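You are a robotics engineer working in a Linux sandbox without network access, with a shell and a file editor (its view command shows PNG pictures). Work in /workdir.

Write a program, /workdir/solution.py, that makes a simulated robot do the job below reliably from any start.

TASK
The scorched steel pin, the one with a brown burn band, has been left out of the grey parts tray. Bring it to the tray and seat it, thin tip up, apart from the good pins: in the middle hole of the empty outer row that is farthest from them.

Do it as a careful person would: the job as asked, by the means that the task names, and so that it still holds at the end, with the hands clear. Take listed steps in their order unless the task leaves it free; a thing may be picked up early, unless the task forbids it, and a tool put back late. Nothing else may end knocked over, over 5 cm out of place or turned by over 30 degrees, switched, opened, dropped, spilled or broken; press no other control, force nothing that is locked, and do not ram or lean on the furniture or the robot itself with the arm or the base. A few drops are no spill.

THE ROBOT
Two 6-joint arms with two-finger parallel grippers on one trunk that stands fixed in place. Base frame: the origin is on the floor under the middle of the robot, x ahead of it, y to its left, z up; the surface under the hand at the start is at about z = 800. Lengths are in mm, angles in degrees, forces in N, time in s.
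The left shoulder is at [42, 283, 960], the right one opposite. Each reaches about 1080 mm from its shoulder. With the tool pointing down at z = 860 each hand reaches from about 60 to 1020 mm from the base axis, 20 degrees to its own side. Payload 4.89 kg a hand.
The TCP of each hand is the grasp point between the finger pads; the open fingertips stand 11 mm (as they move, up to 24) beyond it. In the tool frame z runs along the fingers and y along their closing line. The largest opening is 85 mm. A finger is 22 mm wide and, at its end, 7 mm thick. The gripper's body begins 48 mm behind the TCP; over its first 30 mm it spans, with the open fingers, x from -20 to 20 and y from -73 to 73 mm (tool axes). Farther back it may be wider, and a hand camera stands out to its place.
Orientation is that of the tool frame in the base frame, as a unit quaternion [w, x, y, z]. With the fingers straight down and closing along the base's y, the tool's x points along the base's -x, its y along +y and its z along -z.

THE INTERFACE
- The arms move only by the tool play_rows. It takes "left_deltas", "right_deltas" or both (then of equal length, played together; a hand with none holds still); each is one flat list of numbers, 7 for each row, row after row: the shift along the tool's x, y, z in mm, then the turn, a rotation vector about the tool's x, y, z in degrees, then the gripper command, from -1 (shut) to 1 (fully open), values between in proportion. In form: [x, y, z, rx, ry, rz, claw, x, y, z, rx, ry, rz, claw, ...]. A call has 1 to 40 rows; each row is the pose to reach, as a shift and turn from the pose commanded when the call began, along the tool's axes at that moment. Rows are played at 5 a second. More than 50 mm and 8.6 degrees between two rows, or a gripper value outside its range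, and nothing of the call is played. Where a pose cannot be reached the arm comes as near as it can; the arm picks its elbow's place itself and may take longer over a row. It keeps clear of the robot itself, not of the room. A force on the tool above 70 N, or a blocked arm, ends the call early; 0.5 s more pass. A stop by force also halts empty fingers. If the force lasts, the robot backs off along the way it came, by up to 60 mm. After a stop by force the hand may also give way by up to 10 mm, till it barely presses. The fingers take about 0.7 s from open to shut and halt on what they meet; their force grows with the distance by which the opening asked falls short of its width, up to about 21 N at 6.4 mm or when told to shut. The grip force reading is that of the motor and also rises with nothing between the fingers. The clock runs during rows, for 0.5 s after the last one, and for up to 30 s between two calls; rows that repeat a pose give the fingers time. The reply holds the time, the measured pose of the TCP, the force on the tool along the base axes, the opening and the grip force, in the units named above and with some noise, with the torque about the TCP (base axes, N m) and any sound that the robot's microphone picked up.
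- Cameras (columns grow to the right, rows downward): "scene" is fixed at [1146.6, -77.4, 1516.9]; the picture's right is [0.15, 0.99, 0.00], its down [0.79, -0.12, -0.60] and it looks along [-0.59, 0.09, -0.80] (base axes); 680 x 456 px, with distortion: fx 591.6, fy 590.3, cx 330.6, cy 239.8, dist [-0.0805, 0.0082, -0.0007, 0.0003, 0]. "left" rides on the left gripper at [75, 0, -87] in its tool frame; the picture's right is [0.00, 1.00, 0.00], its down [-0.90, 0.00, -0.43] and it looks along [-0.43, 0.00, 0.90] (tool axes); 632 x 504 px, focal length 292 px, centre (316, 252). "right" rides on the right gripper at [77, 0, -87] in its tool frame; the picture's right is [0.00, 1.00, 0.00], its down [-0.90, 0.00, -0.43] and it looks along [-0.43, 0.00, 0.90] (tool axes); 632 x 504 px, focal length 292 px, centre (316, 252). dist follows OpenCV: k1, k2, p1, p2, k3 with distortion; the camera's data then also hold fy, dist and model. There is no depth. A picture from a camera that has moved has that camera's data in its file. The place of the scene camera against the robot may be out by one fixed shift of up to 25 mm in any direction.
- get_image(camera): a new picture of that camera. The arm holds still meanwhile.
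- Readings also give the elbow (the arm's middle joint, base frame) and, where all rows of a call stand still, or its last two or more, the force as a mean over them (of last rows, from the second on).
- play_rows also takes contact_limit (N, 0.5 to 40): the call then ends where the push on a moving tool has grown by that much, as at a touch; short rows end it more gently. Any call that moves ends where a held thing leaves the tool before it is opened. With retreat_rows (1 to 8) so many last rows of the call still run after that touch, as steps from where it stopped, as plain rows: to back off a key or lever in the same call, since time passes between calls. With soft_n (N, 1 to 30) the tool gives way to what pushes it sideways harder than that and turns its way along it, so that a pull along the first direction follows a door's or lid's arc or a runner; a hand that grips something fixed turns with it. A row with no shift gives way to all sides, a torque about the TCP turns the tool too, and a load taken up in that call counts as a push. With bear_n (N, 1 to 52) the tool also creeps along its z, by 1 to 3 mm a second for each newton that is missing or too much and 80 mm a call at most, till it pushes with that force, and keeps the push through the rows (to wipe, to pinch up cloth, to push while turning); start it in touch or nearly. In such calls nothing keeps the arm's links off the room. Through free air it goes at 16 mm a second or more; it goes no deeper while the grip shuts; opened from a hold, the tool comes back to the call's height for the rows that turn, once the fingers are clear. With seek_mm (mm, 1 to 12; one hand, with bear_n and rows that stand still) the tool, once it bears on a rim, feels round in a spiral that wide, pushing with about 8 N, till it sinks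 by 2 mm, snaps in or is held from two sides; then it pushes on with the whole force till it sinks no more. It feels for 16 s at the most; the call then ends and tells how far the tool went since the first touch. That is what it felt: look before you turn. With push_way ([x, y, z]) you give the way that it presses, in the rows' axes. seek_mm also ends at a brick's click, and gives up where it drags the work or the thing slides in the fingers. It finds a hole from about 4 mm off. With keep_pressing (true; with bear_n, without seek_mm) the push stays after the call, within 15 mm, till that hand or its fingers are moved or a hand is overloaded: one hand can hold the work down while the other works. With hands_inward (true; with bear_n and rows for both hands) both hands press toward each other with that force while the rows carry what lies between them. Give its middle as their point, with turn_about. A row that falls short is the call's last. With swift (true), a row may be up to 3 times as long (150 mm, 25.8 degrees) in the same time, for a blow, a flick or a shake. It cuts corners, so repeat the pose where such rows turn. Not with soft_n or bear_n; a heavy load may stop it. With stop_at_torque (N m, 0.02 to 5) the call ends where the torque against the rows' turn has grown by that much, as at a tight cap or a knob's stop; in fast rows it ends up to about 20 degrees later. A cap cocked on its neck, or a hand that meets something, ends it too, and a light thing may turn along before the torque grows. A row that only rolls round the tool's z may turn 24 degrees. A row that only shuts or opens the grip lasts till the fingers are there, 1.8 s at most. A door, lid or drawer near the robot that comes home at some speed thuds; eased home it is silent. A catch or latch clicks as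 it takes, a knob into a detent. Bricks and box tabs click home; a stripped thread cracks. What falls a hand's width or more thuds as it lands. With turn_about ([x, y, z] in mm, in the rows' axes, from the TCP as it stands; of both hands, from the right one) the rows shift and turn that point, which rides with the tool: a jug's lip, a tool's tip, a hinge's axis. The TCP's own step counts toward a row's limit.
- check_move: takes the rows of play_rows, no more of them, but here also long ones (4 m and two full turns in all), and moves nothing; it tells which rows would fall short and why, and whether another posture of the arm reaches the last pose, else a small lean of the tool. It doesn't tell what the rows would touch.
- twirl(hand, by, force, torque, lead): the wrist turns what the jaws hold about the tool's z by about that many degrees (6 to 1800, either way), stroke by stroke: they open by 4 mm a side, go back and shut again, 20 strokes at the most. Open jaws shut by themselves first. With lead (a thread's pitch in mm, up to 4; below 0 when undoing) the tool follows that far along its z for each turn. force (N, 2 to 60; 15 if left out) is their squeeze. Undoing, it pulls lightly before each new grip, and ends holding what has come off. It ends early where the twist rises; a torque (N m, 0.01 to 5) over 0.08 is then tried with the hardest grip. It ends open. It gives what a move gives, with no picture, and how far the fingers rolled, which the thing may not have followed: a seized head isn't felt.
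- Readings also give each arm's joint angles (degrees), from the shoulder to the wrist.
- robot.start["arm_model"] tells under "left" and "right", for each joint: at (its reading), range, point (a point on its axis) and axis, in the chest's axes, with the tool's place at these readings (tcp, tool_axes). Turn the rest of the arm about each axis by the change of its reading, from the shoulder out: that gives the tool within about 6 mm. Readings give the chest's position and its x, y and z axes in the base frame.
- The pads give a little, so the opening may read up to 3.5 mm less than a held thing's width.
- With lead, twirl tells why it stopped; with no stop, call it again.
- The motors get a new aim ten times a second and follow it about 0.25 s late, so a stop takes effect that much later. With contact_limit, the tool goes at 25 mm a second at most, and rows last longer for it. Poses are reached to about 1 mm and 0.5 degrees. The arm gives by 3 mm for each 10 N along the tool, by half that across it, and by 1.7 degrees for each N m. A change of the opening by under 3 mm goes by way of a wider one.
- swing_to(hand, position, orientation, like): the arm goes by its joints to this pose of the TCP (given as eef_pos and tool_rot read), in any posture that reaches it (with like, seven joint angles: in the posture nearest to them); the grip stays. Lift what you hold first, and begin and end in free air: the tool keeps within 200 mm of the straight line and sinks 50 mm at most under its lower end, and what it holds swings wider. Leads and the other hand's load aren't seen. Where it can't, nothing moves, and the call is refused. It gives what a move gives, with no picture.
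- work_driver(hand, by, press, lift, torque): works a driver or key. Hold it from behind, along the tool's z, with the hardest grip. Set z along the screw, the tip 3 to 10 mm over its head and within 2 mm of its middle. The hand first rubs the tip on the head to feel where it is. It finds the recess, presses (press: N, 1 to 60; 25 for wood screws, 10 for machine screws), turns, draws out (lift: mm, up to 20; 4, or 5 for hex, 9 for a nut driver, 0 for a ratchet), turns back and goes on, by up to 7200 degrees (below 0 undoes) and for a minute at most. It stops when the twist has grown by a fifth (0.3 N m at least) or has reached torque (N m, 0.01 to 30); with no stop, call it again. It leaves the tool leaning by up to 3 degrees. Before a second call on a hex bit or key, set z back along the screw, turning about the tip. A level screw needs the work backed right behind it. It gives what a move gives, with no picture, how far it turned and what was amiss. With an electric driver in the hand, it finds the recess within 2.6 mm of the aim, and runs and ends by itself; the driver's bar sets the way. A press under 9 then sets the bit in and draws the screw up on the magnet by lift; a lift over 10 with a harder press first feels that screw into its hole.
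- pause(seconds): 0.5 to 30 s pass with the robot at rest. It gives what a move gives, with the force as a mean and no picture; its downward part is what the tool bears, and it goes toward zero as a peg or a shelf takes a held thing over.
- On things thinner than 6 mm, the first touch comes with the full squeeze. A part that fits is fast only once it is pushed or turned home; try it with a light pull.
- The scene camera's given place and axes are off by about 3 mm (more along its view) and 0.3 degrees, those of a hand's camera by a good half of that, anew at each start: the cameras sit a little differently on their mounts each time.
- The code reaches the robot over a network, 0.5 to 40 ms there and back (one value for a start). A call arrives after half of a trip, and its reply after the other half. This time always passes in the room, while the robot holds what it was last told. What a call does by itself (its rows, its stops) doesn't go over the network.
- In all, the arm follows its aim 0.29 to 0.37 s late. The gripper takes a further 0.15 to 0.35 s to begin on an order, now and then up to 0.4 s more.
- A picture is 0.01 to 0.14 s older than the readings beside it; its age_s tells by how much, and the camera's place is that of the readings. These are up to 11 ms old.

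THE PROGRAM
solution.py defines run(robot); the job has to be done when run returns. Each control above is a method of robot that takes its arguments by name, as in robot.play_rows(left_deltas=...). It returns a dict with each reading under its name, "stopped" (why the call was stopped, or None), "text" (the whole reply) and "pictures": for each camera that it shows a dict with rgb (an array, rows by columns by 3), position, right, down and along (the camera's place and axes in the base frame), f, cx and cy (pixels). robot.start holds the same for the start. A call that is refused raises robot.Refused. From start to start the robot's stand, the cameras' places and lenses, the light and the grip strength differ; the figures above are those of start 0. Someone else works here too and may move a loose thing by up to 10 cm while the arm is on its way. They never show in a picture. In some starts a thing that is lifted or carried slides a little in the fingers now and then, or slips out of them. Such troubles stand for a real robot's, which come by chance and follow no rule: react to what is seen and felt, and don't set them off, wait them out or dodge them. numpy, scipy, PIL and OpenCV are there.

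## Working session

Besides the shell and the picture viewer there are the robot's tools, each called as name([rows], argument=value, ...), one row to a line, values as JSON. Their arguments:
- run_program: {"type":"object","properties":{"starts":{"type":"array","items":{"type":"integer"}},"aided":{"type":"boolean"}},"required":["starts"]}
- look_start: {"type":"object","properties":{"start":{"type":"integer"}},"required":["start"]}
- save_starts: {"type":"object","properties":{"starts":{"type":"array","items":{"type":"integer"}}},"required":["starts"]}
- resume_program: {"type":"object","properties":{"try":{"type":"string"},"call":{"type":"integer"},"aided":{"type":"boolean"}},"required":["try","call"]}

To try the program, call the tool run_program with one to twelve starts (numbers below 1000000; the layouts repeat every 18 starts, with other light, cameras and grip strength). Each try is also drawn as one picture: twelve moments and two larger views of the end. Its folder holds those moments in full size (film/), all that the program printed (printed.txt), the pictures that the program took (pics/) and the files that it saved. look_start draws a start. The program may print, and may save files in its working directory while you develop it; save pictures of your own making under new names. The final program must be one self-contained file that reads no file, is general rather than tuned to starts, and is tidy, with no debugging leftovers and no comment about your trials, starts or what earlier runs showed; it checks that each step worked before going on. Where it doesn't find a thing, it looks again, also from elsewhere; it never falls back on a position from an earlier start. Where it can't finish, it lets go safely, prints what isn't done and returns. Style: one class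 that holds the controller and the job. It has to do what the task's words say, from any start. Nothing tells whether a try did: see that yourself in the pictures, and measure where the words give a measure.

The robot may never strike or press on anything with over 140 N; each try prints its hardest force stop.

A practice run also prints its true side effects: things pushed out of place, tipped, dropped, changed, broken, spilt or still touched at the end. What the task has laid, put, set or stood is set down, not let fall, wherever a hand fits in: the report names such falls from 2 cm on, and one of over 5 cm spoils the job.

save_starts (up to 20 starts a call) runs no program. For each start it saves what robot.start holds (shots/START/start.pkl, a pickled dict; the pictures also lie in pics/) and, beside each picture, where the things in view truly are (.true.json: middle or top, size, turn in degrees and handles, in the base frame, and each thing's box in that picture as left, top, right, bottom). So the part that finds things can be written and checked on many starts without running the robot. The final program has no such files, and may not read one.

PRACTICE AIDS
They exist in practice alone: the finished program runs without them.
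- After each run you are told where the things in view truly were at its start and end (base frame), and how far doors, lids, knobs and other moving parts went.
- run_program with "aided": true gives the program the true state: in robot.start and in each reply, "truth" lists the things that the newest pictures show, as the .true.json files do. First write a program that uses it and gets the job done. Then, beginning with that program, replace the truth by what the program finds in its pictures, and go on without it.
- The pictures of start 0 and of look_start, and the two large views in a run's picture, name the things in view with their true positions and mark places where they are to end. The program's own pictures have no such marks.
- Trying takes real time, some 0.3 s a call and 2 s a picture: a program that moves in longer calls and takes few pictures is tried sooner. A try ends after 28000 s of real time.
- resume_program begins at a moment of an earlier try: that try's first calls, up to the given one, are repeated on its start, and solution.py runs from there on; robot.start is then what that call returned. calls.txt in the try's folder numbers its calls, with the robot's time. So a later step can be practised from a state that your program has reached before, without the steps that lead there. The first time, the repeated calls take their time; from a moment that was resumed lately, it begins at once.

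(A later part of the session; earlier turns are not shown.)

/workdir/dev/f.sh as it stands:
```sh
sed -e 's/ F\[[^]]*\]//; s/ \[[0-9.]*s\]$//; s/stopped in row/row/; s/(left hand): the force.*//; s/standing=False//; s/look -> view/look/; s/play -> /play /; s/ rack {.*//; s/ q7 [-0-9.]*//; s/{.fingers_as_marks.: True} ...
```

run_program(starts=[500,501,502,503,504,505,506,507,508,509,510,511])

```text
start 500: the program ran to its end; ended at 90 s after 44 calls; force stops 0; side effects: none; picture: runs/026_start500/film.png
truly, at the start (base frame, mm): scorched pin middle [848.0, 150.0, 806.0], turned -90.0 degrees; tray front row centre hole top [925.0, -126.0, 823.0], turned -89.0 degrees; pin rack middle [815.0, 270.0, 812.0], turned -90.0 degrees
truly, at the end (base frame, mm): scorched pin middle [925.0, -127.0, 855.0], turned 152.0 degrees; tray front row centre hole top [925.0, -126.0, 823.0], turned -89.0 degrees; parts tray middle [1052.0, -119.0, 820.0], turned -89.0 degrees; steel pin middle [1115.0, -62.0, 855.0], turned 78.0 degrees; pin rack middle [815.0, 270.0, 812.0], turned -90.0 degrees; steel pin middle [1115.0, -82.0, 855.0], turned 115.0 degrees; steel pin middle [1115.0, -42.0, 855.0], turned 41.0 degrees; steel pin middle [1116.0, -103.0, 855.0], turned 152.0 degrees; steel pin middle [1114.0, -21.0, 855.0], turned 4.0 degrees; steel pin middle [1116.0, -123.0, 855.0], turned -171.0 degrees; steel pin middle [1117.0, -143.0, 855.0], turned -134.0 degrees; steel pin middle [1147.0, -61.0, 855.0], turned 68.0 degrees; steel pin middle [1147.0, -82.0, 855.0], turned 105.0 degrees; steel pin middle [1148.0, -102.0, 855.0], turned 142.0 degrees; steel pin middle [1148.0, -122.0, 855.0], turned 179.0 degrees; steel pin middle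 [1148.0, -143.0, 855.0], turned -144.0 degrees
Setback: the pin slipped out of the fingers
The scorched pin is seated, tip up, in the middle of the outer row.

start 501: the program ran to its end; ended at 64 s after 33 calls; force stops 0; side effects: none; picture: runs/026_start501/film.png
truly, at the start (base frame, mm): scorched pin middle [848.0, 150.0, 806.0], turned -90.0 degrees; tray front row centre hole top [925.0, -126.0, 823.0], turned -89.0 degrees; pin rack middle [815.0, 270.0, 812.0], turned -90.0 degrees; sponge middle [470.0, -590.0, 816.0]
truly, at the end (base frame, mm): scorched pin middle [925.0, -126.0, 855.0], turned 15.0 degrees; tray front row centre hole top [925.0, -126.0, 823.0], turned -89.0 degrees; parts tray middle [1052.0, -119.0, 820.0], turned -89.0 degrees; steel pin middle [1115.0, -62.0, 855.0], turned 78.0 degrees; pin rack middle [815.0, 270.0, 812.0], turned -90.0 degrees; steel pin middle [1115.0, -82.0, 855.0], turned 115.0 degrees; steel pin middle [1115.0, -42.0, 855.0], turned 41.0 degrees; steel pin middle [1116.0, -103.0, 855.0], turned 152.0 degrees; steel pin middle [1114.0, -21.0, 855.0], turned 4.0 degrees; steel pin middle [1116.0, -123.0, 855.0], turned -171.0 degrees; steel pin middle [1117.0, -143.0, 855.0], turned -134.0 degrees; sponge middle [470.0, -590.0, 816.0]; steel pin middle [1147.0, -61.0, 855.0], turned 68.0 degrees; steel pin middle [1147.0, -82.0, 855.0], turned 105.0 degrees; steel pin middle [1147.0, -41.0, 855.0], turned 31.0 degrees; steel pin middle [1148.0, -102.0, 855.0], turned 142.0 degrees
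The scorched pin is seated, tip up, in the middle of the outer row.

start 502: the program ran to its end; ended at 336 s after 164 calls; force stops 0; side effects: none; picture: runs/026_start502/film.png
truly, at the start (base frame, mm): scorched pin middle [848.0, 150.0, 806.0], turned -90.0 degrees; tray front row centre hole top [925.0, -126.0, 823.0], turned -89.0 degrees; pin rack middle [815.0, 270.0, 812.0], turned -90.0 degrees; trigger lock middle [1021.0, -348.0, 1209.0], turned to -0.0 degrees (shut 0.0, open 30.0); wash gun trigger middle [1015.0, -348.0, 1241.0], turned to -0.0 degrees (shut 0.0, open 14.0); wash gun middle [1024.0, -349.0, 1263.0], turned -91.0 degrees
truly, at the end (base frame, mm): scorched pin middle [925.0, -126.0, 855.0], turned 111.0 degrees; tray front row centre hole top [925.0, -126.0, 823.0], turned -89.0 degrees; parts tray middle [1052.0, -119.0, 820.0], turned -89.0 degrees; steel pin middle [1115.0, -62.0, 855.0], turned 78.0 degrees; steel pin middle [1115.0, -82.0, 855.0], turned 115.0 degrees; steel pin middle [1115.0, -42.0, 855.0], turned 41.0 degrees; pin rack middle [815.0, 270.0, 812.0], turned -90.0 degrees; steel pin middle [1116.0, -103.0, 855.0], turned 152.0 degrees; steel pin middle [1114.0, -21.0, 855.0], turned 4.0 degrees; steel pin middle [1116.0, -123.0, 855.0], turned -171.0 degrees; steel pin middle [1117.0, -143.0, 855.0], turned -134.0 degrees; steel pin middle [1147.0, -61.0, 855.0], turned 68.0 degrees; steel pin middle [1147.0, -82.0, 855.0], turned 105.0 degrees; steel pin middle [1148.0, -102.0, 855.0], turned 142.0 degrees; steel pin middle [1148.0, -122.0, 855.0], turned 179.0 degrees; steel pin middle [1148.0, -143.0, 855.0], turned -144.0 degrees
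truly, parts that move: trigger lock turns from 0 (shut) to 30 (open) degrees: -0 at the start, -0 to -0 on the way, -0 at the end; wash gun trigger turns from 0 (shut) to 14 (open) degrees: -0 at the start, -0 to -0 on the way, -0 at the end
Setback: the pin slipped out of the fingers
Setback: the pin slipped out of the fingers
Setback: the pin slipped out of the fingers
Setback: the pin slipped out of the fingers
Setback: the pin slipped out of the fingers
Setback: the pin has slid too far in the fingers
Setback: the pin slipped out of the fingers
The scorched pin is seated, tip up, in the middle of the outer row.

start 503: the program ran to its end; ended at 108 s after 52 calls; force stops 0; side effects: none; picture: runs/026_start503/film.png
truly, at the start (base frame, mm): scorched pin middle [848.0, 150.0, 806.0], turned -90.0 degrees; tray front row centre hole top [925.0, -126.0, 823.0], turned -89.0 degrees; pin rack middle [815.0, 270.0, 812.0], turned -90.0 degrees; sponge middle [470.0, -590.0, 816.0]; spray bottle trigger middle [487.0, -696.0, 1025.0], turned to -0.0 degrees (shut 0.0, open 20.0)
truly, at the end (base frame, mm): scorched pin middle [926.0, -126.0, 855.0], turned 20.0 degrees; tray front row centre hole top [925.0, -126.0, 823.0], turned -89.0 degrees; parts tray middle [1052.0, -119.0, 820.0], turned -89.0 degrees; steel pin middle [1115.0, -62.0, 855.0], turned 78.0 degrees; steel pin middle [1115.0, -82.0, 855.0], turned 115.0 degrees; pin rack middle [815.0, 270.0, 812.0], turned -90.0 degrees; steel pin middle [1115.0, -42.0, 855.0], turned 41.0 degrees; steel pin middle [1116.0, -103.0, 855.0], turned 152.0 degrees; steel pin middle [1114.0, -21.0, 855.0], turned 4.0 degrees; steel pin middle [1116.0, -123.0, 855.0],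 turned -171.0 degrees; steel pin middle [1117.0, -143.0, 855.0], turned -134.0 degrees; sponge middle [470.0, -590.0, 816.0]; steel pin middle [1147.0, -61.0, 855.0], turned 68.0 degrees; steel pin middle [1147.0, -82.0, 855.0], turned 105.0 degrees; steel pin middle [1147.0, -41.0, 855.0], turned 31.0 degrees; steel pin middle [1148.0, -102.0, 855.0], turned 142.0 degrees
truly, parts that move: spray bottle trigger turns from 0 (shut) to 20 (open) degrees: -0 at the start, -0 to -0 on the way, -0 at the end
Setback: the arm has no room to seat the pin as it now sits in the fingers
The scorched pin is seated, tip up, in the middle of the outer row.

start 504: the program ran to its end; ended at 70 s after 33 calls; force stops 0; side effects: none; picture: runs/026_start504/film.png
truly, at the start (base frame, mm): scorched pin middle [798.0, 150.0, 806.0], turned -90.0 degrees; tray front row centre hole top [875.0, -126.0, 823.0], turned -89.0 degrees; pin rack middle [765.0, 270.0, 812.0], turned -90.0 degrees
truly, at the end (base frame, mm): scorched pin middle [875.0, -126.0, 855.0], turned 100.0 degrees; tray front row centre hole top [875.0, -126.0, 823.0], turned -89.0 degrees; parts tray middle [1002.0, -119.0, 820.0], turned -89.0 degrees; steel pin middle [1065.0, -62.0, 855.0], turned 78.0 degrees; steel pin middle [1065.0, -82.0, 855.0], turned 115.0 degrees; steel pin middle [1065.0, -42.0, 855.0], turned 41.0 degrees; steel pin middle [1066.0, -103.0, 855.0], turned 152.0 degrees; steel pin middle [1064.0, -21.0, 855.0], turned 4.0 degrees; steel pin middle [1066.0, -123.0, 855.0], turned -171.0 degrees; steel pin middle [1067.0, -143.0, 855.0], turned -134.0 degrees; steel pin middle [1097.0, -61.0, 855.0], turned 68.0 degrees; steel pin middle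 [1097.0, -82.0, 855.0], turned 105.0 degrees; steel pin middle [1097.0, -41.0, 855.0], turned 31.0 degrees; steel pin middle [1098.0, -102.0, 855.0], turned 142.0 degrees; steel pin middle [1096.0, -21.0, 855.0], turned -6.0 degrees; steel pin middle [1098.0, -122.0, 855.0], turned 179.0 degrees
Setback: the pin is no longer where it was seen
The scorched pin is seated, tip up, in the middle of the outer row.

start 505: the program ran to its end; ended at 91 s after 42 calls; force stops 0; side effects: none; picture: runs/026_start505/film.png
truly, at the start (base frame, mm): scorched pin middle [848.0, 100.0, 806.0], turned -90.0 degrees; tray front row centre hole top [925.0, -176.0, 823.0], turned -89.0 degrees; pin rack middle [815.0, 220.0, 812.0], turned -90.0 degrees
truly, at the end (base frame, mm): scorched pin middle [925.0, -177.0, 855.0], turned -167.0 degrees; tray front row centre hole top [925.0, -176.0, 823.0], turned -89.0 degrees; parts tray middle [1052.0, -169.0, 820.0], turned -89.0 degrees; pin rack middle [815.0, 220.0, 812.0], turned -90.0 degrees; steel pin middle [1115.0, -112.0, 855.0], turned 78.0 degrees; steel pin middle [1115.0, -132.0, 855.0], turned 115.0 degrees; steel pin middle [1115.0, -92.0, 855.0], turned 41.0 degrees; steel pin middle [1116.0, -153.0, 855.0], turned 152.0 degrees; steel pin middle [1114.0, -71.0, 855.0], turned 4.0 degrees; steel pin middle [1116.0, -173.0, 855.0], turned -171.0 degrees; steel pin middle [1116.0, -193.0, 855.0], turned -134.0 degrees; steel pin middle [1147.0, -111.0, 855.0], turned 68.0 degrees; steel pin middle [1147.0, -132.0, 855.0], turned 105.0 degrees; steel pin middle [1147.0, -91.0, 855.0], turned 31.0 degrees; steel pin middle [1148.0, -152.0, 855.0], turned 142.0 degrees; steel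 pin middle [1146.0, -71.0, 855.0], turned -6.0 degrees
Setback: the pin slipped out of the fingers
The scorched pin is seated, tip up, in the middle of the outer row.

start 506: the program ran to its end; ended at 58 s after 31 calls; force stops 0; side effects: none; picture: runs/026_start506/film.png
truly, at the start (base frame, mm): scorched pin middle [848.0, 150.0, 806.0], turned -90.0 degrees; tray front row centre hole top [925.0, -126.0, 823.0], turned -89.0 degrees; pin rack middle [815.0, 270.0, 812.0], turned -90.0 degrees
truly, at the end (base frame, mm): scorched pin middle [926.0, -126.0, 855.0], turned 26.0 degrees; tray front row centre hole top [925.0, -126.0, 823.0], turned -89.0 degrees; parts tray middle [1052.0, -119.0, 820.0], turned -89.0 degrees; steel pin middle [1115.0, -62.0, 855.0], turned 78.0 degrees; steel pin middle [1115.0, -82.0, 855.0], turned 115.0 degrees; steel pin middle [1115.0, -42.0, 855.0], turned 41.0 degrees; steel pin middle [1116.0, -103.0, 855.0], turned 152.0 degrees; steel pin middle [1114.0, -21.0, 855.0], turned 4.0 degrees; steel pin middle [1116.0, -123.0, 855.0], turned -171.0 degrees; pin rack middle [815.0, 270.0, 812.0], turned -90.0 degrees; steel pin middle [1117.0, -143.0, 855.0], turned -134.0 degrees; steel pin middle [1147.0, -61.0, 855.0], turned 68.0 degrees; steel pin middle [1147.0, -82.0, 855.0], turned 105.0 degrees; steel pin middle [1147.0, -41.0, 855.0], turned 31.0 degrees; steel pin middle [1148.0, -102.0, 855.0], turned 142.0 degrees; steel pin middle [1146.0, -21.0, 855.0], turned -6.0 degrees
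The scorched pin is seated, tip up, in the middle of the outer row.

start 507: the program ran to its end; ended at 60 s after 28 calls; force stops 0; side effects: none; picture: runs/026_start507/film.png
truly, at the start (base frame, mm): scorched pin middle [798.0, 150.0, 806.0], turned -90.0 degrees; tray front row centre hole top [875.0, -126.0, 823.0], turned -89.0 degrees; pin rack middle [765.0, 270.0, 812.0], turned -90.0 degrees; trigger lock middle [971.0, -348.0, 1209.0], turned to -0.0 degrees (shut 0.0, open 30.0); wash gun middle [974.0, -349.0, 1263.0], turned -91.0 degrees
truly, at the end (base frame, mm): scorched pin middle [875.0, -127.0, 855.0], turned 27.0 degrees; tray front row centre hole top [875.0, -126.0, 823.0], turned -89.0 degrees; parts tray middle [1002.0, -119.0, 820.0], turned -89.0 degrees; steel pin middle [1065.0, -62.0, 855.0], turned 78.0 degrees; steel pin middle [1065.0, -82.0, 855.0], turned 115.0 degrees; steel pin middle [1065.0, -42.0, 855.0], turned 41.0 degrees; steel pin middle [1066.0, -103.0, 855.0], turned 152.0 degrees; steel pin middle [1064.0, -21.0, 855.0], turned 4.0 degrees; steel pin middle [1066.0, -123.0, 855.0], turned -171.0 degrees; steel pin middle [1067.0, -143.0, 855.0], turned -134.0 degrees; steel pin middle [1097.0, -61.0, 855.0], turned 68.0 degrees; steel pin middle [1097.0, -82.0, 855.0], turned 105.0 degrees; steel pin middle [1097.0, -41.0, 855.0], turned 31.0 degrees; steel pin middle [1098.0, -102.0, 855.0], turned 142.0 degrees; steel pin middle [1096.0, -21.0, 855.0], turned -6.0 degrees; steel pin middle [1098.0, -122.0, 855.0], turned 179.0 degrees
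truly, parts that move: trigger lock turns from 0 (shut) to 30 (open) degrees: -0 at the start, -0 to -0 on the way, -0 at the end
The scorched pin is seated, tip up, in the middle of the outer row.

start 508: the program ran to its end; ended at 56 s after 28 calls; force stops 0; side effects: none; picture: runs/026_start508/film.png
truly, at the start (base frame, mm): scorched pin middle [848.0, 100.0, 806.0], turned -90.0 degrees; tray front row centre hole top [925.0, -176.0, 823.0], turned -89.0 degrees; pin rack middle [815.0, 220.0, 812.0], turned -90.0 degrees
truly, at the end (base frame, mm): scorched pin middle [925.0, -175.0, 855.0], turned 25.0 degrees; tray front row centre hole top [925.0, -176.0, 823.0], turned -89.0 degrees; parts tray middle [1052.0, -169.0, 820.0], turned -89.0 degrees; steel pin middle [1115.0, -112.0, 855.0], turned 78.0 degrees; steel pin middle [1115.0, -132.0, 855.0], turned 115.0 degrees; steel pin middle [1115.0, -92.0, 855.0], turned 41.0 degrees; steel pin middle [1116.0, -153.0, 855.0], turned 152.0 degrees; pin rack middle [815.0, 220.0, 812.0], turned -90.0 degrees; steel pin middle [1114.0, -71.0, 855.0], turned 4.0 degrees; steel pin middle [1116.0, -173.0, 855.0], turned -171.0 degrees; steel pin middle [1116.0, -193.0, 855.0], turned -134.0 degrees; steel pin middle [1147.0, -111.0, 855.0], turned 68.0 degrees; steel pin middle [1147.0, -132.0, 855.0], turned 105.0 degrees; steel pin middle [1147.0, -91.0, 855.0], turned 31.0 degrees; steel pin middle [1148.0, -152.0, 855.0], turned 142.0 degrees; steel pin middle [1146.0, -71.0, 855.0], turned -6.0 degrees
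The scorched pin is seated, tip up, in the middle of the outer row.

start 509: the program ran to its end; ended at 74 s after 38 calls; force stops 0; side effects: none; picture: runs/026_start509/film.png
truly, at the start (base frame, mm): scorched pin middle [848.0, 150.0, 806.0], turned -90.0 degrees; tray front row centre hole top [925.0, -126.0, 823.0], turned -89.0 degrees; sponge middle [470.0, -590.0, 816.0]; spray bottle trigger middle [487.0, -696.0, 1025.0], turned to -0.0 degrees (shut 0.0, open 20.0)
truly, at the end (base frame, mm): scorched pin middle [925.0, -126.0, 855.0], turned -106.0 degrees; tray front row centre hole top [925.0, -126.0, 823.0], turned -89.0 degrees; parts tray middle [1052.0, -119.0, 820.0], turned -89.0 degrees; steel pin middle [1115.0, -62.0, 855.0], turned 78.0 degrees; steel pin middle [1115.0, -82.0, 855.0], turned 115.0 degrees; steel pin middle [1115.0, -42.0, 855.0], turned 41.0 degrees; steel pin middle [1116.0, -103.0, 855.0], turned 152.0 degrees; pin rack middle [815.0, 270.0, 812.0], turned -90.0 degrees; steel pin middle [1114.0, -21.0, 855.0], turned 4.0 degrees; steel pin middle [1116.0, -123.0, 855.0], turned -171.0 degrees; steel pin middle [1117.0, -143.0, 855.0], turned -134.0 degrees; steel pin middle [1147.0, -61.0, 855.0], turned 68.0 degrees; steel pin middle [1147.0, -82.0, 855.0], turned 105.0 degrees; steel pin middle [1147.0, -41.0, 855.0], turned 31.0 degrees; steel pin middle [1148.0, -102.0, 855.0], turned 142.0 degrees; steel pin middle [1146.0, -21.0, 855.0], turned -6.0 degrees
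truly, parts that move: spray bottle trigger turns from 0 (shut) to 20 (open) degrees: -0 at the start, -0 to -0 on the way, -0 at the end
Setback: the pin is no longer where it was seen
The scorched pin is seated, tip up, in the middle of the outer row.

start 510: the program ran to its end; ended at 72 s after 36 calls; force stops 0; side effects: none; picture: runs/026_start510/film.png
truly, at the start (base frame, mm): scorched pin middle [798.0, 150.0, 806.0], turned -90.0 degrees; tray front row centre hole top [875.0, -126.0, 823.0], turned -89.0 degrees; pin rack middle [765.0, 270.0, 812.0], turned -90.0 degrees; wash gun middle [974.0, -349.0, 1263.0], turned -91.0 degrees
truly, at the end (base frame, mm): scorched pin middle [876.0, -127.0, 855.0], turned 173.0 degrees; tray front row centre hole top [875.0, -126.0, 823.0], turned -89.0 degrees; parts tray middle [1002.0, -119.0, 820.0], turned -89.0 degrees; steel pin middle [1065.0, -62.0, 855.0], turned 78.0 degrees; steel pin middle [1065.0, -82.0, 855.0], turned 115.0 degrees; steel pin middle [1065.0, -42.0, 855.0], turned 41.0 degrees; steel pin middle [1066.0, -103.0, 855.0], turned 152.0 degrees; steel pin middle [1064.0, -21.0, 855.0], turned 4.0 degrees; steel pin middle [1066.0, -123.0, 855.0], turned -171.0 degrees; steel pin middle [1067.0, -143.0, 855.0], turned -134.0 degrees; steel pin middle [1097.0, -61.0, 855.0], turned 68.0 degrees; steel pin middle [1097.0, -82.0, 855.0], turned 105.0 degrees; steel pin middle [1097.0, -41.0, 855.0], turned 31.0 degrees; steel pin middle [1098.0, -102.0, 855.0], turned 142.0 degrees; steel pin middle [1096.0, -21.0, 855.0], turned -6.0 degrees; steel pin middle [1098.0, -122.0, 855.0], turned 179.0 degrees
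Setback: the pin is no longer where it was seen
The scorched pin is seated, tip up, in the middle of the outer row.

start 511: the program ran to its end; ended at 59 s after 30 calls; force stops 0; side effects: none; picture: runs/026_start511/film.png
truly, at the start (base frame, mm): scorched pin middle [848.0, 100.0, 806.0], turned -90.0 degrees; tray front row centre hole top [925.0, -176.0, 823.0], turned -89.0 degrees; pin rack middle [815.0, 220.0, 812.0], turned -90.0 degrees
truly, at the end (base frame, mm): scorched pin middle [926.0, -177.0, 855.0], turned 25.0 degrees; tray front row centre hole top [925.0, -176.0, 823.0], turned -89.0 degrees; parts tray middle [1052.0, -169.0, 820.0], turned -89.0 degrees; pin rack middle [815.0, 220.0, 812.0], turned -90.0 degrees; steel pin middle [1115.0, -112.0, 855.0], turned 78.0 degrees; steel pin middle [1115.0, -132.0, 855.0], turned 115.0 degrees; steel pin middle [1115.0, -92.0, 855.0], turned 41.0 degrees; steel pin middle [1116.0, -153.0, 855.0], turned 152.0 degrees; steel pin middle [1114.0, -71.0, 855.0], turned 4.0 degrees; steel pin middle [1116.0, -173.0, 855.0], turned -171.0 degrees; steel pin middle [1116.0, -193.0, 855.0], turned -134.0 degrees; steel pin middle [1147.0, -111.0, 855.0], turned 68.0 degrees; steel pin middle [1147.0, -132.0, 855.0], turned 105.0 degrees; steel pin middle [1147.0, -91.0, 855.0], turned 31.0 degrees; steel pin middle [1148.0, -152.0, 855.0], turned 142.0 degrees; steel pin middle [1146.0, -71.0, 855.0], turned -6.0 degrees
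The scorched pin is seated, tip up, in the middle of the outer row.
```

```bash
cd /workdir && cp solution_clean.py solution.py && python3 dev/t_links.py 026; echo; grep -B3 "!!" runs/026_start502/log.txt | sed 's/ J\[[^]]*\]//' | sh dev/f.sh; echo; grep -B6 "!!" runs/026_start503/log.txt | sed 's/ J\[[^]]*\]//' | sh dev/f.sh
```

```text
026_start500 least link room (105, '81.8', [792.0, 214.0, 930.0]) blocked 0 leans [34, 34] depth ['-15.1'] seated ['True']
026_start501 least link room (116, '56.0', [792.0, 208.0, 941.0]) blocked 0 leans [36, 36, 35] depth ['-14.6'] seated ['True']
026_start502 least link room (39, '2.3', [549.0, 448.0, 1351.0]) blocked 0 leans [33, 33, 33] depth ['-16.2'] seated ['True']
026_start503 least link room (110, '101.8', [793.0, 211.0, 935.0]) blocked 0 leans [35, 27, 35, 35, 34] depth ['-14.0'] seated ['True']
026_start504 least link room (106, '61.5', [744.0, 215.0, 931.0]) blocked 0 leans [34, 34] depth ['-14.8'] seated ['True']
026_start505 least link room (102, '82.9', [801.0, 166.0, 927.0]) blocked 0 leans [34, 34] depth ['-17.4'] seated ['True']
026_start506 least link room (106, '2.0', [545.0, 377.0, 1311.0]) blocked 0 leans [35, 35, 35] depth ['-14.1'] seated ['True']
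026_start507 least link room (106, '2.1', [476.0, 430.0, 1311.0]) blocked 0 leans [34, 34] depth ['-15.3'] seated ['True']
026_start508 least link room (105, '48.0', [802.0, 166.0, 930.0]) blocked 0 leans [34, 34, 34] depth ['-14.5'] seated ['True']
026_start509 least link room (110, '65.7', [792.0, 211.0, 935.0]) blocked 0 leans [35, 35, 34] depth ['-14.1'] seated ['True']
026_start510 least link room (40, '2.2', [538.0, 457.0, 1327.0]) blocked 0 leans [33, 33, 33] depth ['-15.5'] seated ['True']
026_start511 least link room (100, '50.7', [802.0, 166.0, 925.0]) blocked 0 leans [33, 33, 33] depth ['-15.0'] seated ['True']

30.9 close_in -> {foot=[878.3,150.1,806.1] axis=[-1.0,-0.0,-0.0] match=0.82316595 } 
33.2 play False n=17 rows=5 {} at [835.2, 150.0, 826.7] w12.0 
34.9 play False n=18 rows=5 {} at [836.4, 150.6, 851.9] w12.0 
37.6 play !! the pin slipped out of the fingers
37.6 turn_upright !! the pin slipped out of the fingers
--
56.9 look () M n=29 w=32.0 shifts=['[-1.5,-3.2]', '[-2.0,-3.2]'] 
56.9 close_in -> {foot=[883.1,103.2,806.2] axis=[-0.94,-0.33,-0.0] match=0.77689177 } 
59.5 play False n=30 rows=5 {} at [842.7, 89.7, 827.6] w12.1 
61.5 play !! the pin slipped out of the fingers
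--
84.0 close_in -> {foot=[886.7,95.3,806.3] axis=[-0.94,-0.34,-0.0] match=0.76369965 } 
86.3 play False n=45 rows=5 {} at [846.8, 81.3, 827.7] w12.1 
88.0 play False n=46 rows=5 {} at [845.4, 80.8, 851.1] w12.1 
90.1 play !! the pin slipped out of the fingers
90.1 turn_upright !! the pin slipped out of the fingers
--
114.8 close_in -> {foot=[901.5,83.1,806.0] axis=[-0.9,-0.44,-0.0] match=0.7963738 } 
117.1 play False n=62 rows=5 {} at [863.2, 64.8, 827.0] w12.1 
118.8 play False n=63 rows=5 {} at [863.3, 65.9, 851.7] w12.1 
121.3 play !! the pin slipped out of the fingers
121.3 turn_upright !! the pin slipped out of the fingers
--
148.0 close_in -> {foot=[906.0,64.0,806.0] axis=[-0.81,-0.58,-0.0] match=0.7848078 } 
150.1 play False n=78 rows=5 {} at [870.9, 38.9, 826.9] w11.7 
151.8 play False n=79 rows=5 {} at [870.3, 39.0, 850.8] w11.7 
157.5 play !! the pin slipped out of the fingers
157.5 turn_upright !! the pin slipped out of the fingers
--
215.7 close_in -> {foot=[846.3,101.1,806.1] axis=[-0.99,0.17,-0.0] match=0.7857471 } 
218.4 play False n=108 rows=5 {} at [804.4, 107.8, 827.6] w11.6 
220.1 play False n=109 rows=5 {} at [803.3, 108.1, 852.5] w11.6 
226.2 play !! the pin has slid too far in the fingers
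226.2 turn_upright !! the pin has slid too far in the fingers
--
261.8 close_in -> {foot=[846.2,101.8,806.2] axis=[-0.99,0.16,-0.0] match=0.7759712 } 
264.1 play False n=128 rows=5 {} at [804.1, 108.9, 826.7] w12.1 
265.8 play False n=129 rows=5 {} at [803.8, 108.8, 851.6] w12.1 
269.4 play !! the pin slipped out of the fingers
269.4 turn_upright !! the pin slipped out of the fingers

36.8 measure_held_pin -> None {foot=[-24.9,-0.1,43.6] axis=[0.82,-0.0,-0.58] width=12.10} foot-goal [-103.7,57.1,-21.4]
40.5 play False n=19 rows=9 {} at [916.4, -108.6, 892.4] w12.1 
40.5 update_tray -> True {origin=[926.7,-128.0,835.6] yaw=1.12 first_filled_row=6}
40.5 look () {} n=20 w=12.1 shifts= 
40.5 fit_held_pin -> {foot=[924.5,-123.6,845.4] axis=[0.07,-0.12,0.99] match=0.8841056} 
40.5 measure_held_pin -> None {foot=[-28.6,-0.6,41.0] axis=[0.89,-0.01,-0.46] width=12.10} foot-goal [-2.2,4.4,9.8]
40.5 line_up !! the arm has no room to seat the pin as it now sits in the fingers
40.5 insert !! the arm has no room to seat the pin as it now sits in the fingers
```

View /workdir/runs/026_start502/film.png

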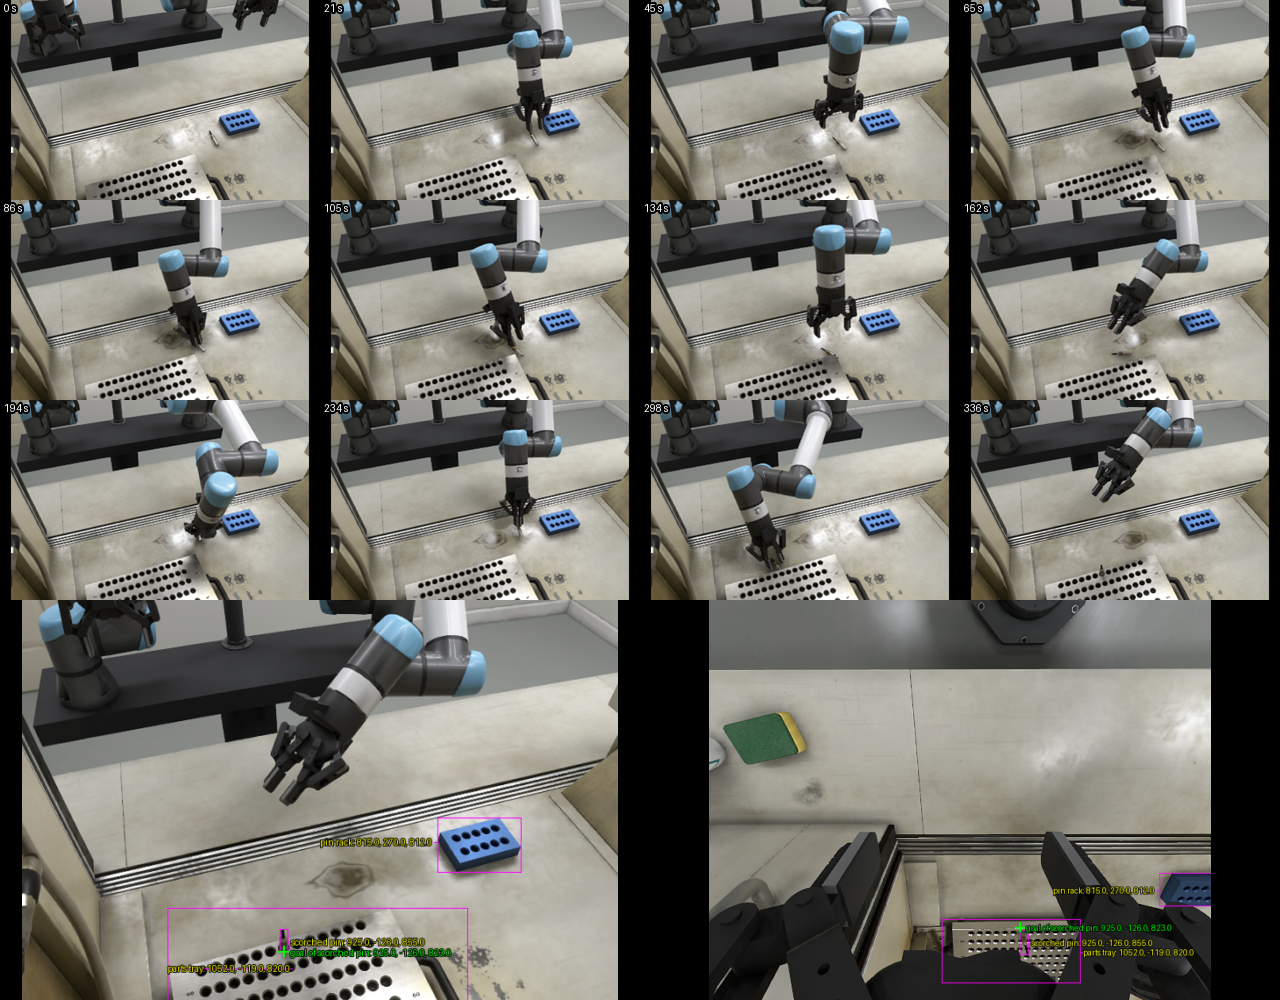

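```bash
cd /workdir && cmp solution.py solution_clean.py && md5sum solution.py && diff dev/final_v18.py solution.py; awk 'length>120' solution.py; python3 -m pyflakes solution.py 2>&1 | head; grep -n "open(\|truth\|pickle\|import " solution.py; python3 - <<'E'
import re
s=open('/workdir/solution.py').read()
for n in set(re.findall(r'def (\w+)',s)+re.findall(r'\b([A-Z][A-Z_]{2,})\b',s)):
    if len(re.findall(r'\b'+n+r'\b',s))<2: print('used once:',n)
E
```

```text
e37f126b2070053a4ccbee6cd81aec2d  solution.py
36c36
< GRIP_LEAN, GRIP_ALONG, GRIP_DEPTH = 30.0, 36.5, 5.3
---
> GRIP_LEAN, GRIP_ALONG, GRIP_DEPTH = 33.0, 36.5, 5.3
43a44,46
> # How far the middle lines of the forearm and the wrist keep from things, and how much more after being blocked.
> LINK_ROOM, LINK_ROOM_STEP = 78.0, 8.0
> 
115a119
>         self.link_room = LINK_ROOM
310,314c314,316
<                 axes, opening = grip.axes, grip.opening
<                 fits = (rank not in tried and self.is_free(grip.place + HOVER * grip.way, axes, opening) and all(
<                     self.is_free(grip.place + back * grip.way, axes, opening, margin=margin) for back in (3, 20)))
<                 if fits and (grip.for_seating or any(self.resting_poses(
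<                         axes, *self.as_held(pin, grip, grip.place, axes), grip.width + RELEASE_GAP))):
---
>                 if rank not in tried and self.has_room_for(grip, margin) and (grip.for_seating or any(
>                         self.resting_poses(grip.axes, *self.as_held(pin, grip, grip.place, grip.axes),
>                                            grip.width + RELEASE_GAP))):
319a322,326
>     def has_room_for(self, grip, margin):
>         return (all(self.is_free(grip.place + back * grip.way, grip.axes, grip.opening, margin=keep)
>                     for back, keep in ((HOVER, 0.0), (3, margin), (20, margin)))
>                 and self.links_are_free(grip.place - 2 * UP, grip.axes))
> 
379c386,387
<                     if all(self.is_free(place + rise * UP, turned, opening, with_pin=False) for rise in (8, 40)):
---
>                     if (all(self.is_free(place + rise * UP, turned, opening, with_pin=False) for rise in (8, 40))
>                             and self.links_are_free(place, turned)):
396,400c404,406
<         """After a setback: lay the pin down if it is still held, and lift the hand clear."""
<         try:
<             if self.held is not None:
<                 self.move(self.pose()[0] + 25 * UP, step=8)
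<                 self.lay_down()
---
>         """After a setback: lay the pin down if it is still held, at worst right there, and lift the hand clear."""
>         if self.held is not None and self.tolerate(self.move, self.pose()[0] + 25 * UP, step=8):
>             if self.tolerate(self.lay_down):
402,411c408,412
<         except self.setbacks as setback:
<             print(f"Setback: {setback}")
<         try:
<             if self.held is not None:
<                 self.move(self.pose()[0] - 150 * UP, step=4, contact_limit=3)
<                 self.held = None
<             self.set_opening(max(self.state["left_width"] + 12 * (self.opening < 22), 22))
<             self.move(self.pose()[0] + 50 * UP, step=10)
<         except self.setbacks as setback:
<             print(f"Setback: {setback}")
---
>         if self.held is not None:
>             self.tolerate(self.move, self.pose()[0] - 150 * UP, step=4, contact_limit=3)
>             self.held = None
>         self.tolerate(self.set_opening, max(self.state["left_width"] + 12 * (self.opening < 22), 22))
>         self.tolerate(self.move, self.pose()[0] + 50 * UP, step=10)
414c415,419
<         place, axes = self.pose()
---
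>         x, y, z = self.pose()[0]
>         self.tolerate(self.move, np.array([min(x, DOORWAY_X + 180), y, max(z, self.bench_z + 200)]))
> 
>     def tolerate(self, action, *arguments, **options):
>         """Do something whose failure mustn't end the job. Returns whether it worked."""
416c421
<             self.move(np.array([min(place[0], DOORWAY_X + 180), place[1], max(place[2], self.bench_z + 200)]), axes)
---
>             action(*arguments, **options)
418c423,425
<             print(f"The hand didn't withdraw fully: {setback}")
---
>             print(f"Setback: {setback}")
>             return False
>         return True
441a449,455
>     def pose_over_goal(self, rise, azimuth):
>         """The pose with the pin's foot that far over the goal, provided the arm has room down to the hole's floor."""
>         place, axes = self.upright_pose(self.tray.origin, azimuth)
>         if not self.links_are_free(place - HOLE_DEPTH * UP, axes):
>             raise RuntimeError("the arm has no room to seat the pin as it now sits in the fingers")
>         return place + rise * UP, axes
> 
486c500
<             pin = self.held_pin()
---
>             pin, over_goal = self.held_pin(), self.pose_over_goal(7, azimuth)
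489c503
<             self.settle(*self.upright_pose(self.tray.origin + 7 * UP, azimuth), 0.9)
---
>             self.settle(*over_goal, 0.9)
497c511
<         self.travel(*self.upright_pose(self.tray.origin + 11 * UP, azimuth))
---
>         self.travel(*self.pose_over_goal(11, azimuth))
551c565
<             stopped = self.state["stopped"]
---
>             stopped = self.state["stopped"] or ""
554,555c568,571
<                 self.check_grip(stopped or "")
<             if stopped and not options:
---
>                 self.check_grip(stopped)
>             if "blocked" in stopped:
>                 self.link_room += LINK_ROOM_STEP
>             if "blocked" in stopped or (stopped and not options):
718,719c734,737
<         if np.any(self.clearance(place + balls[:, :3] @ axes.T, margin) < balls[:, 3]):
<             return False
---
>         clear = np.all(self.clearance(place + balls[:, :3] @ axes.T, margin) >= balls[:, 3])
>         return bool(clear) and self.links_are_free(place, axes, seed)
> 
>     def links_are_free(self, place, axes, seed=None):
727c745
<         return bool(np.all(self.clearance(links) > 60))
---
>         return bool(np.all(self.clearance(links) > self.link_room))
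python3.13: No module named pyflakes
7:from types import SimpleNamespace
9:import cv2
10:import numpy as np
11:from scipy.optimize import least_squares
12:from scipy.spatial.transform import Rotation
used once: FILLED
used once: __init__
used once: BORDER_REPLICATE
used once: INTER_LINEAR
used once: ZYZ
used once: CHAIN_APPROX_NONE
used once: RETR_EXTERNAL
used once: MORPH_OPEN
used once: TCP
```

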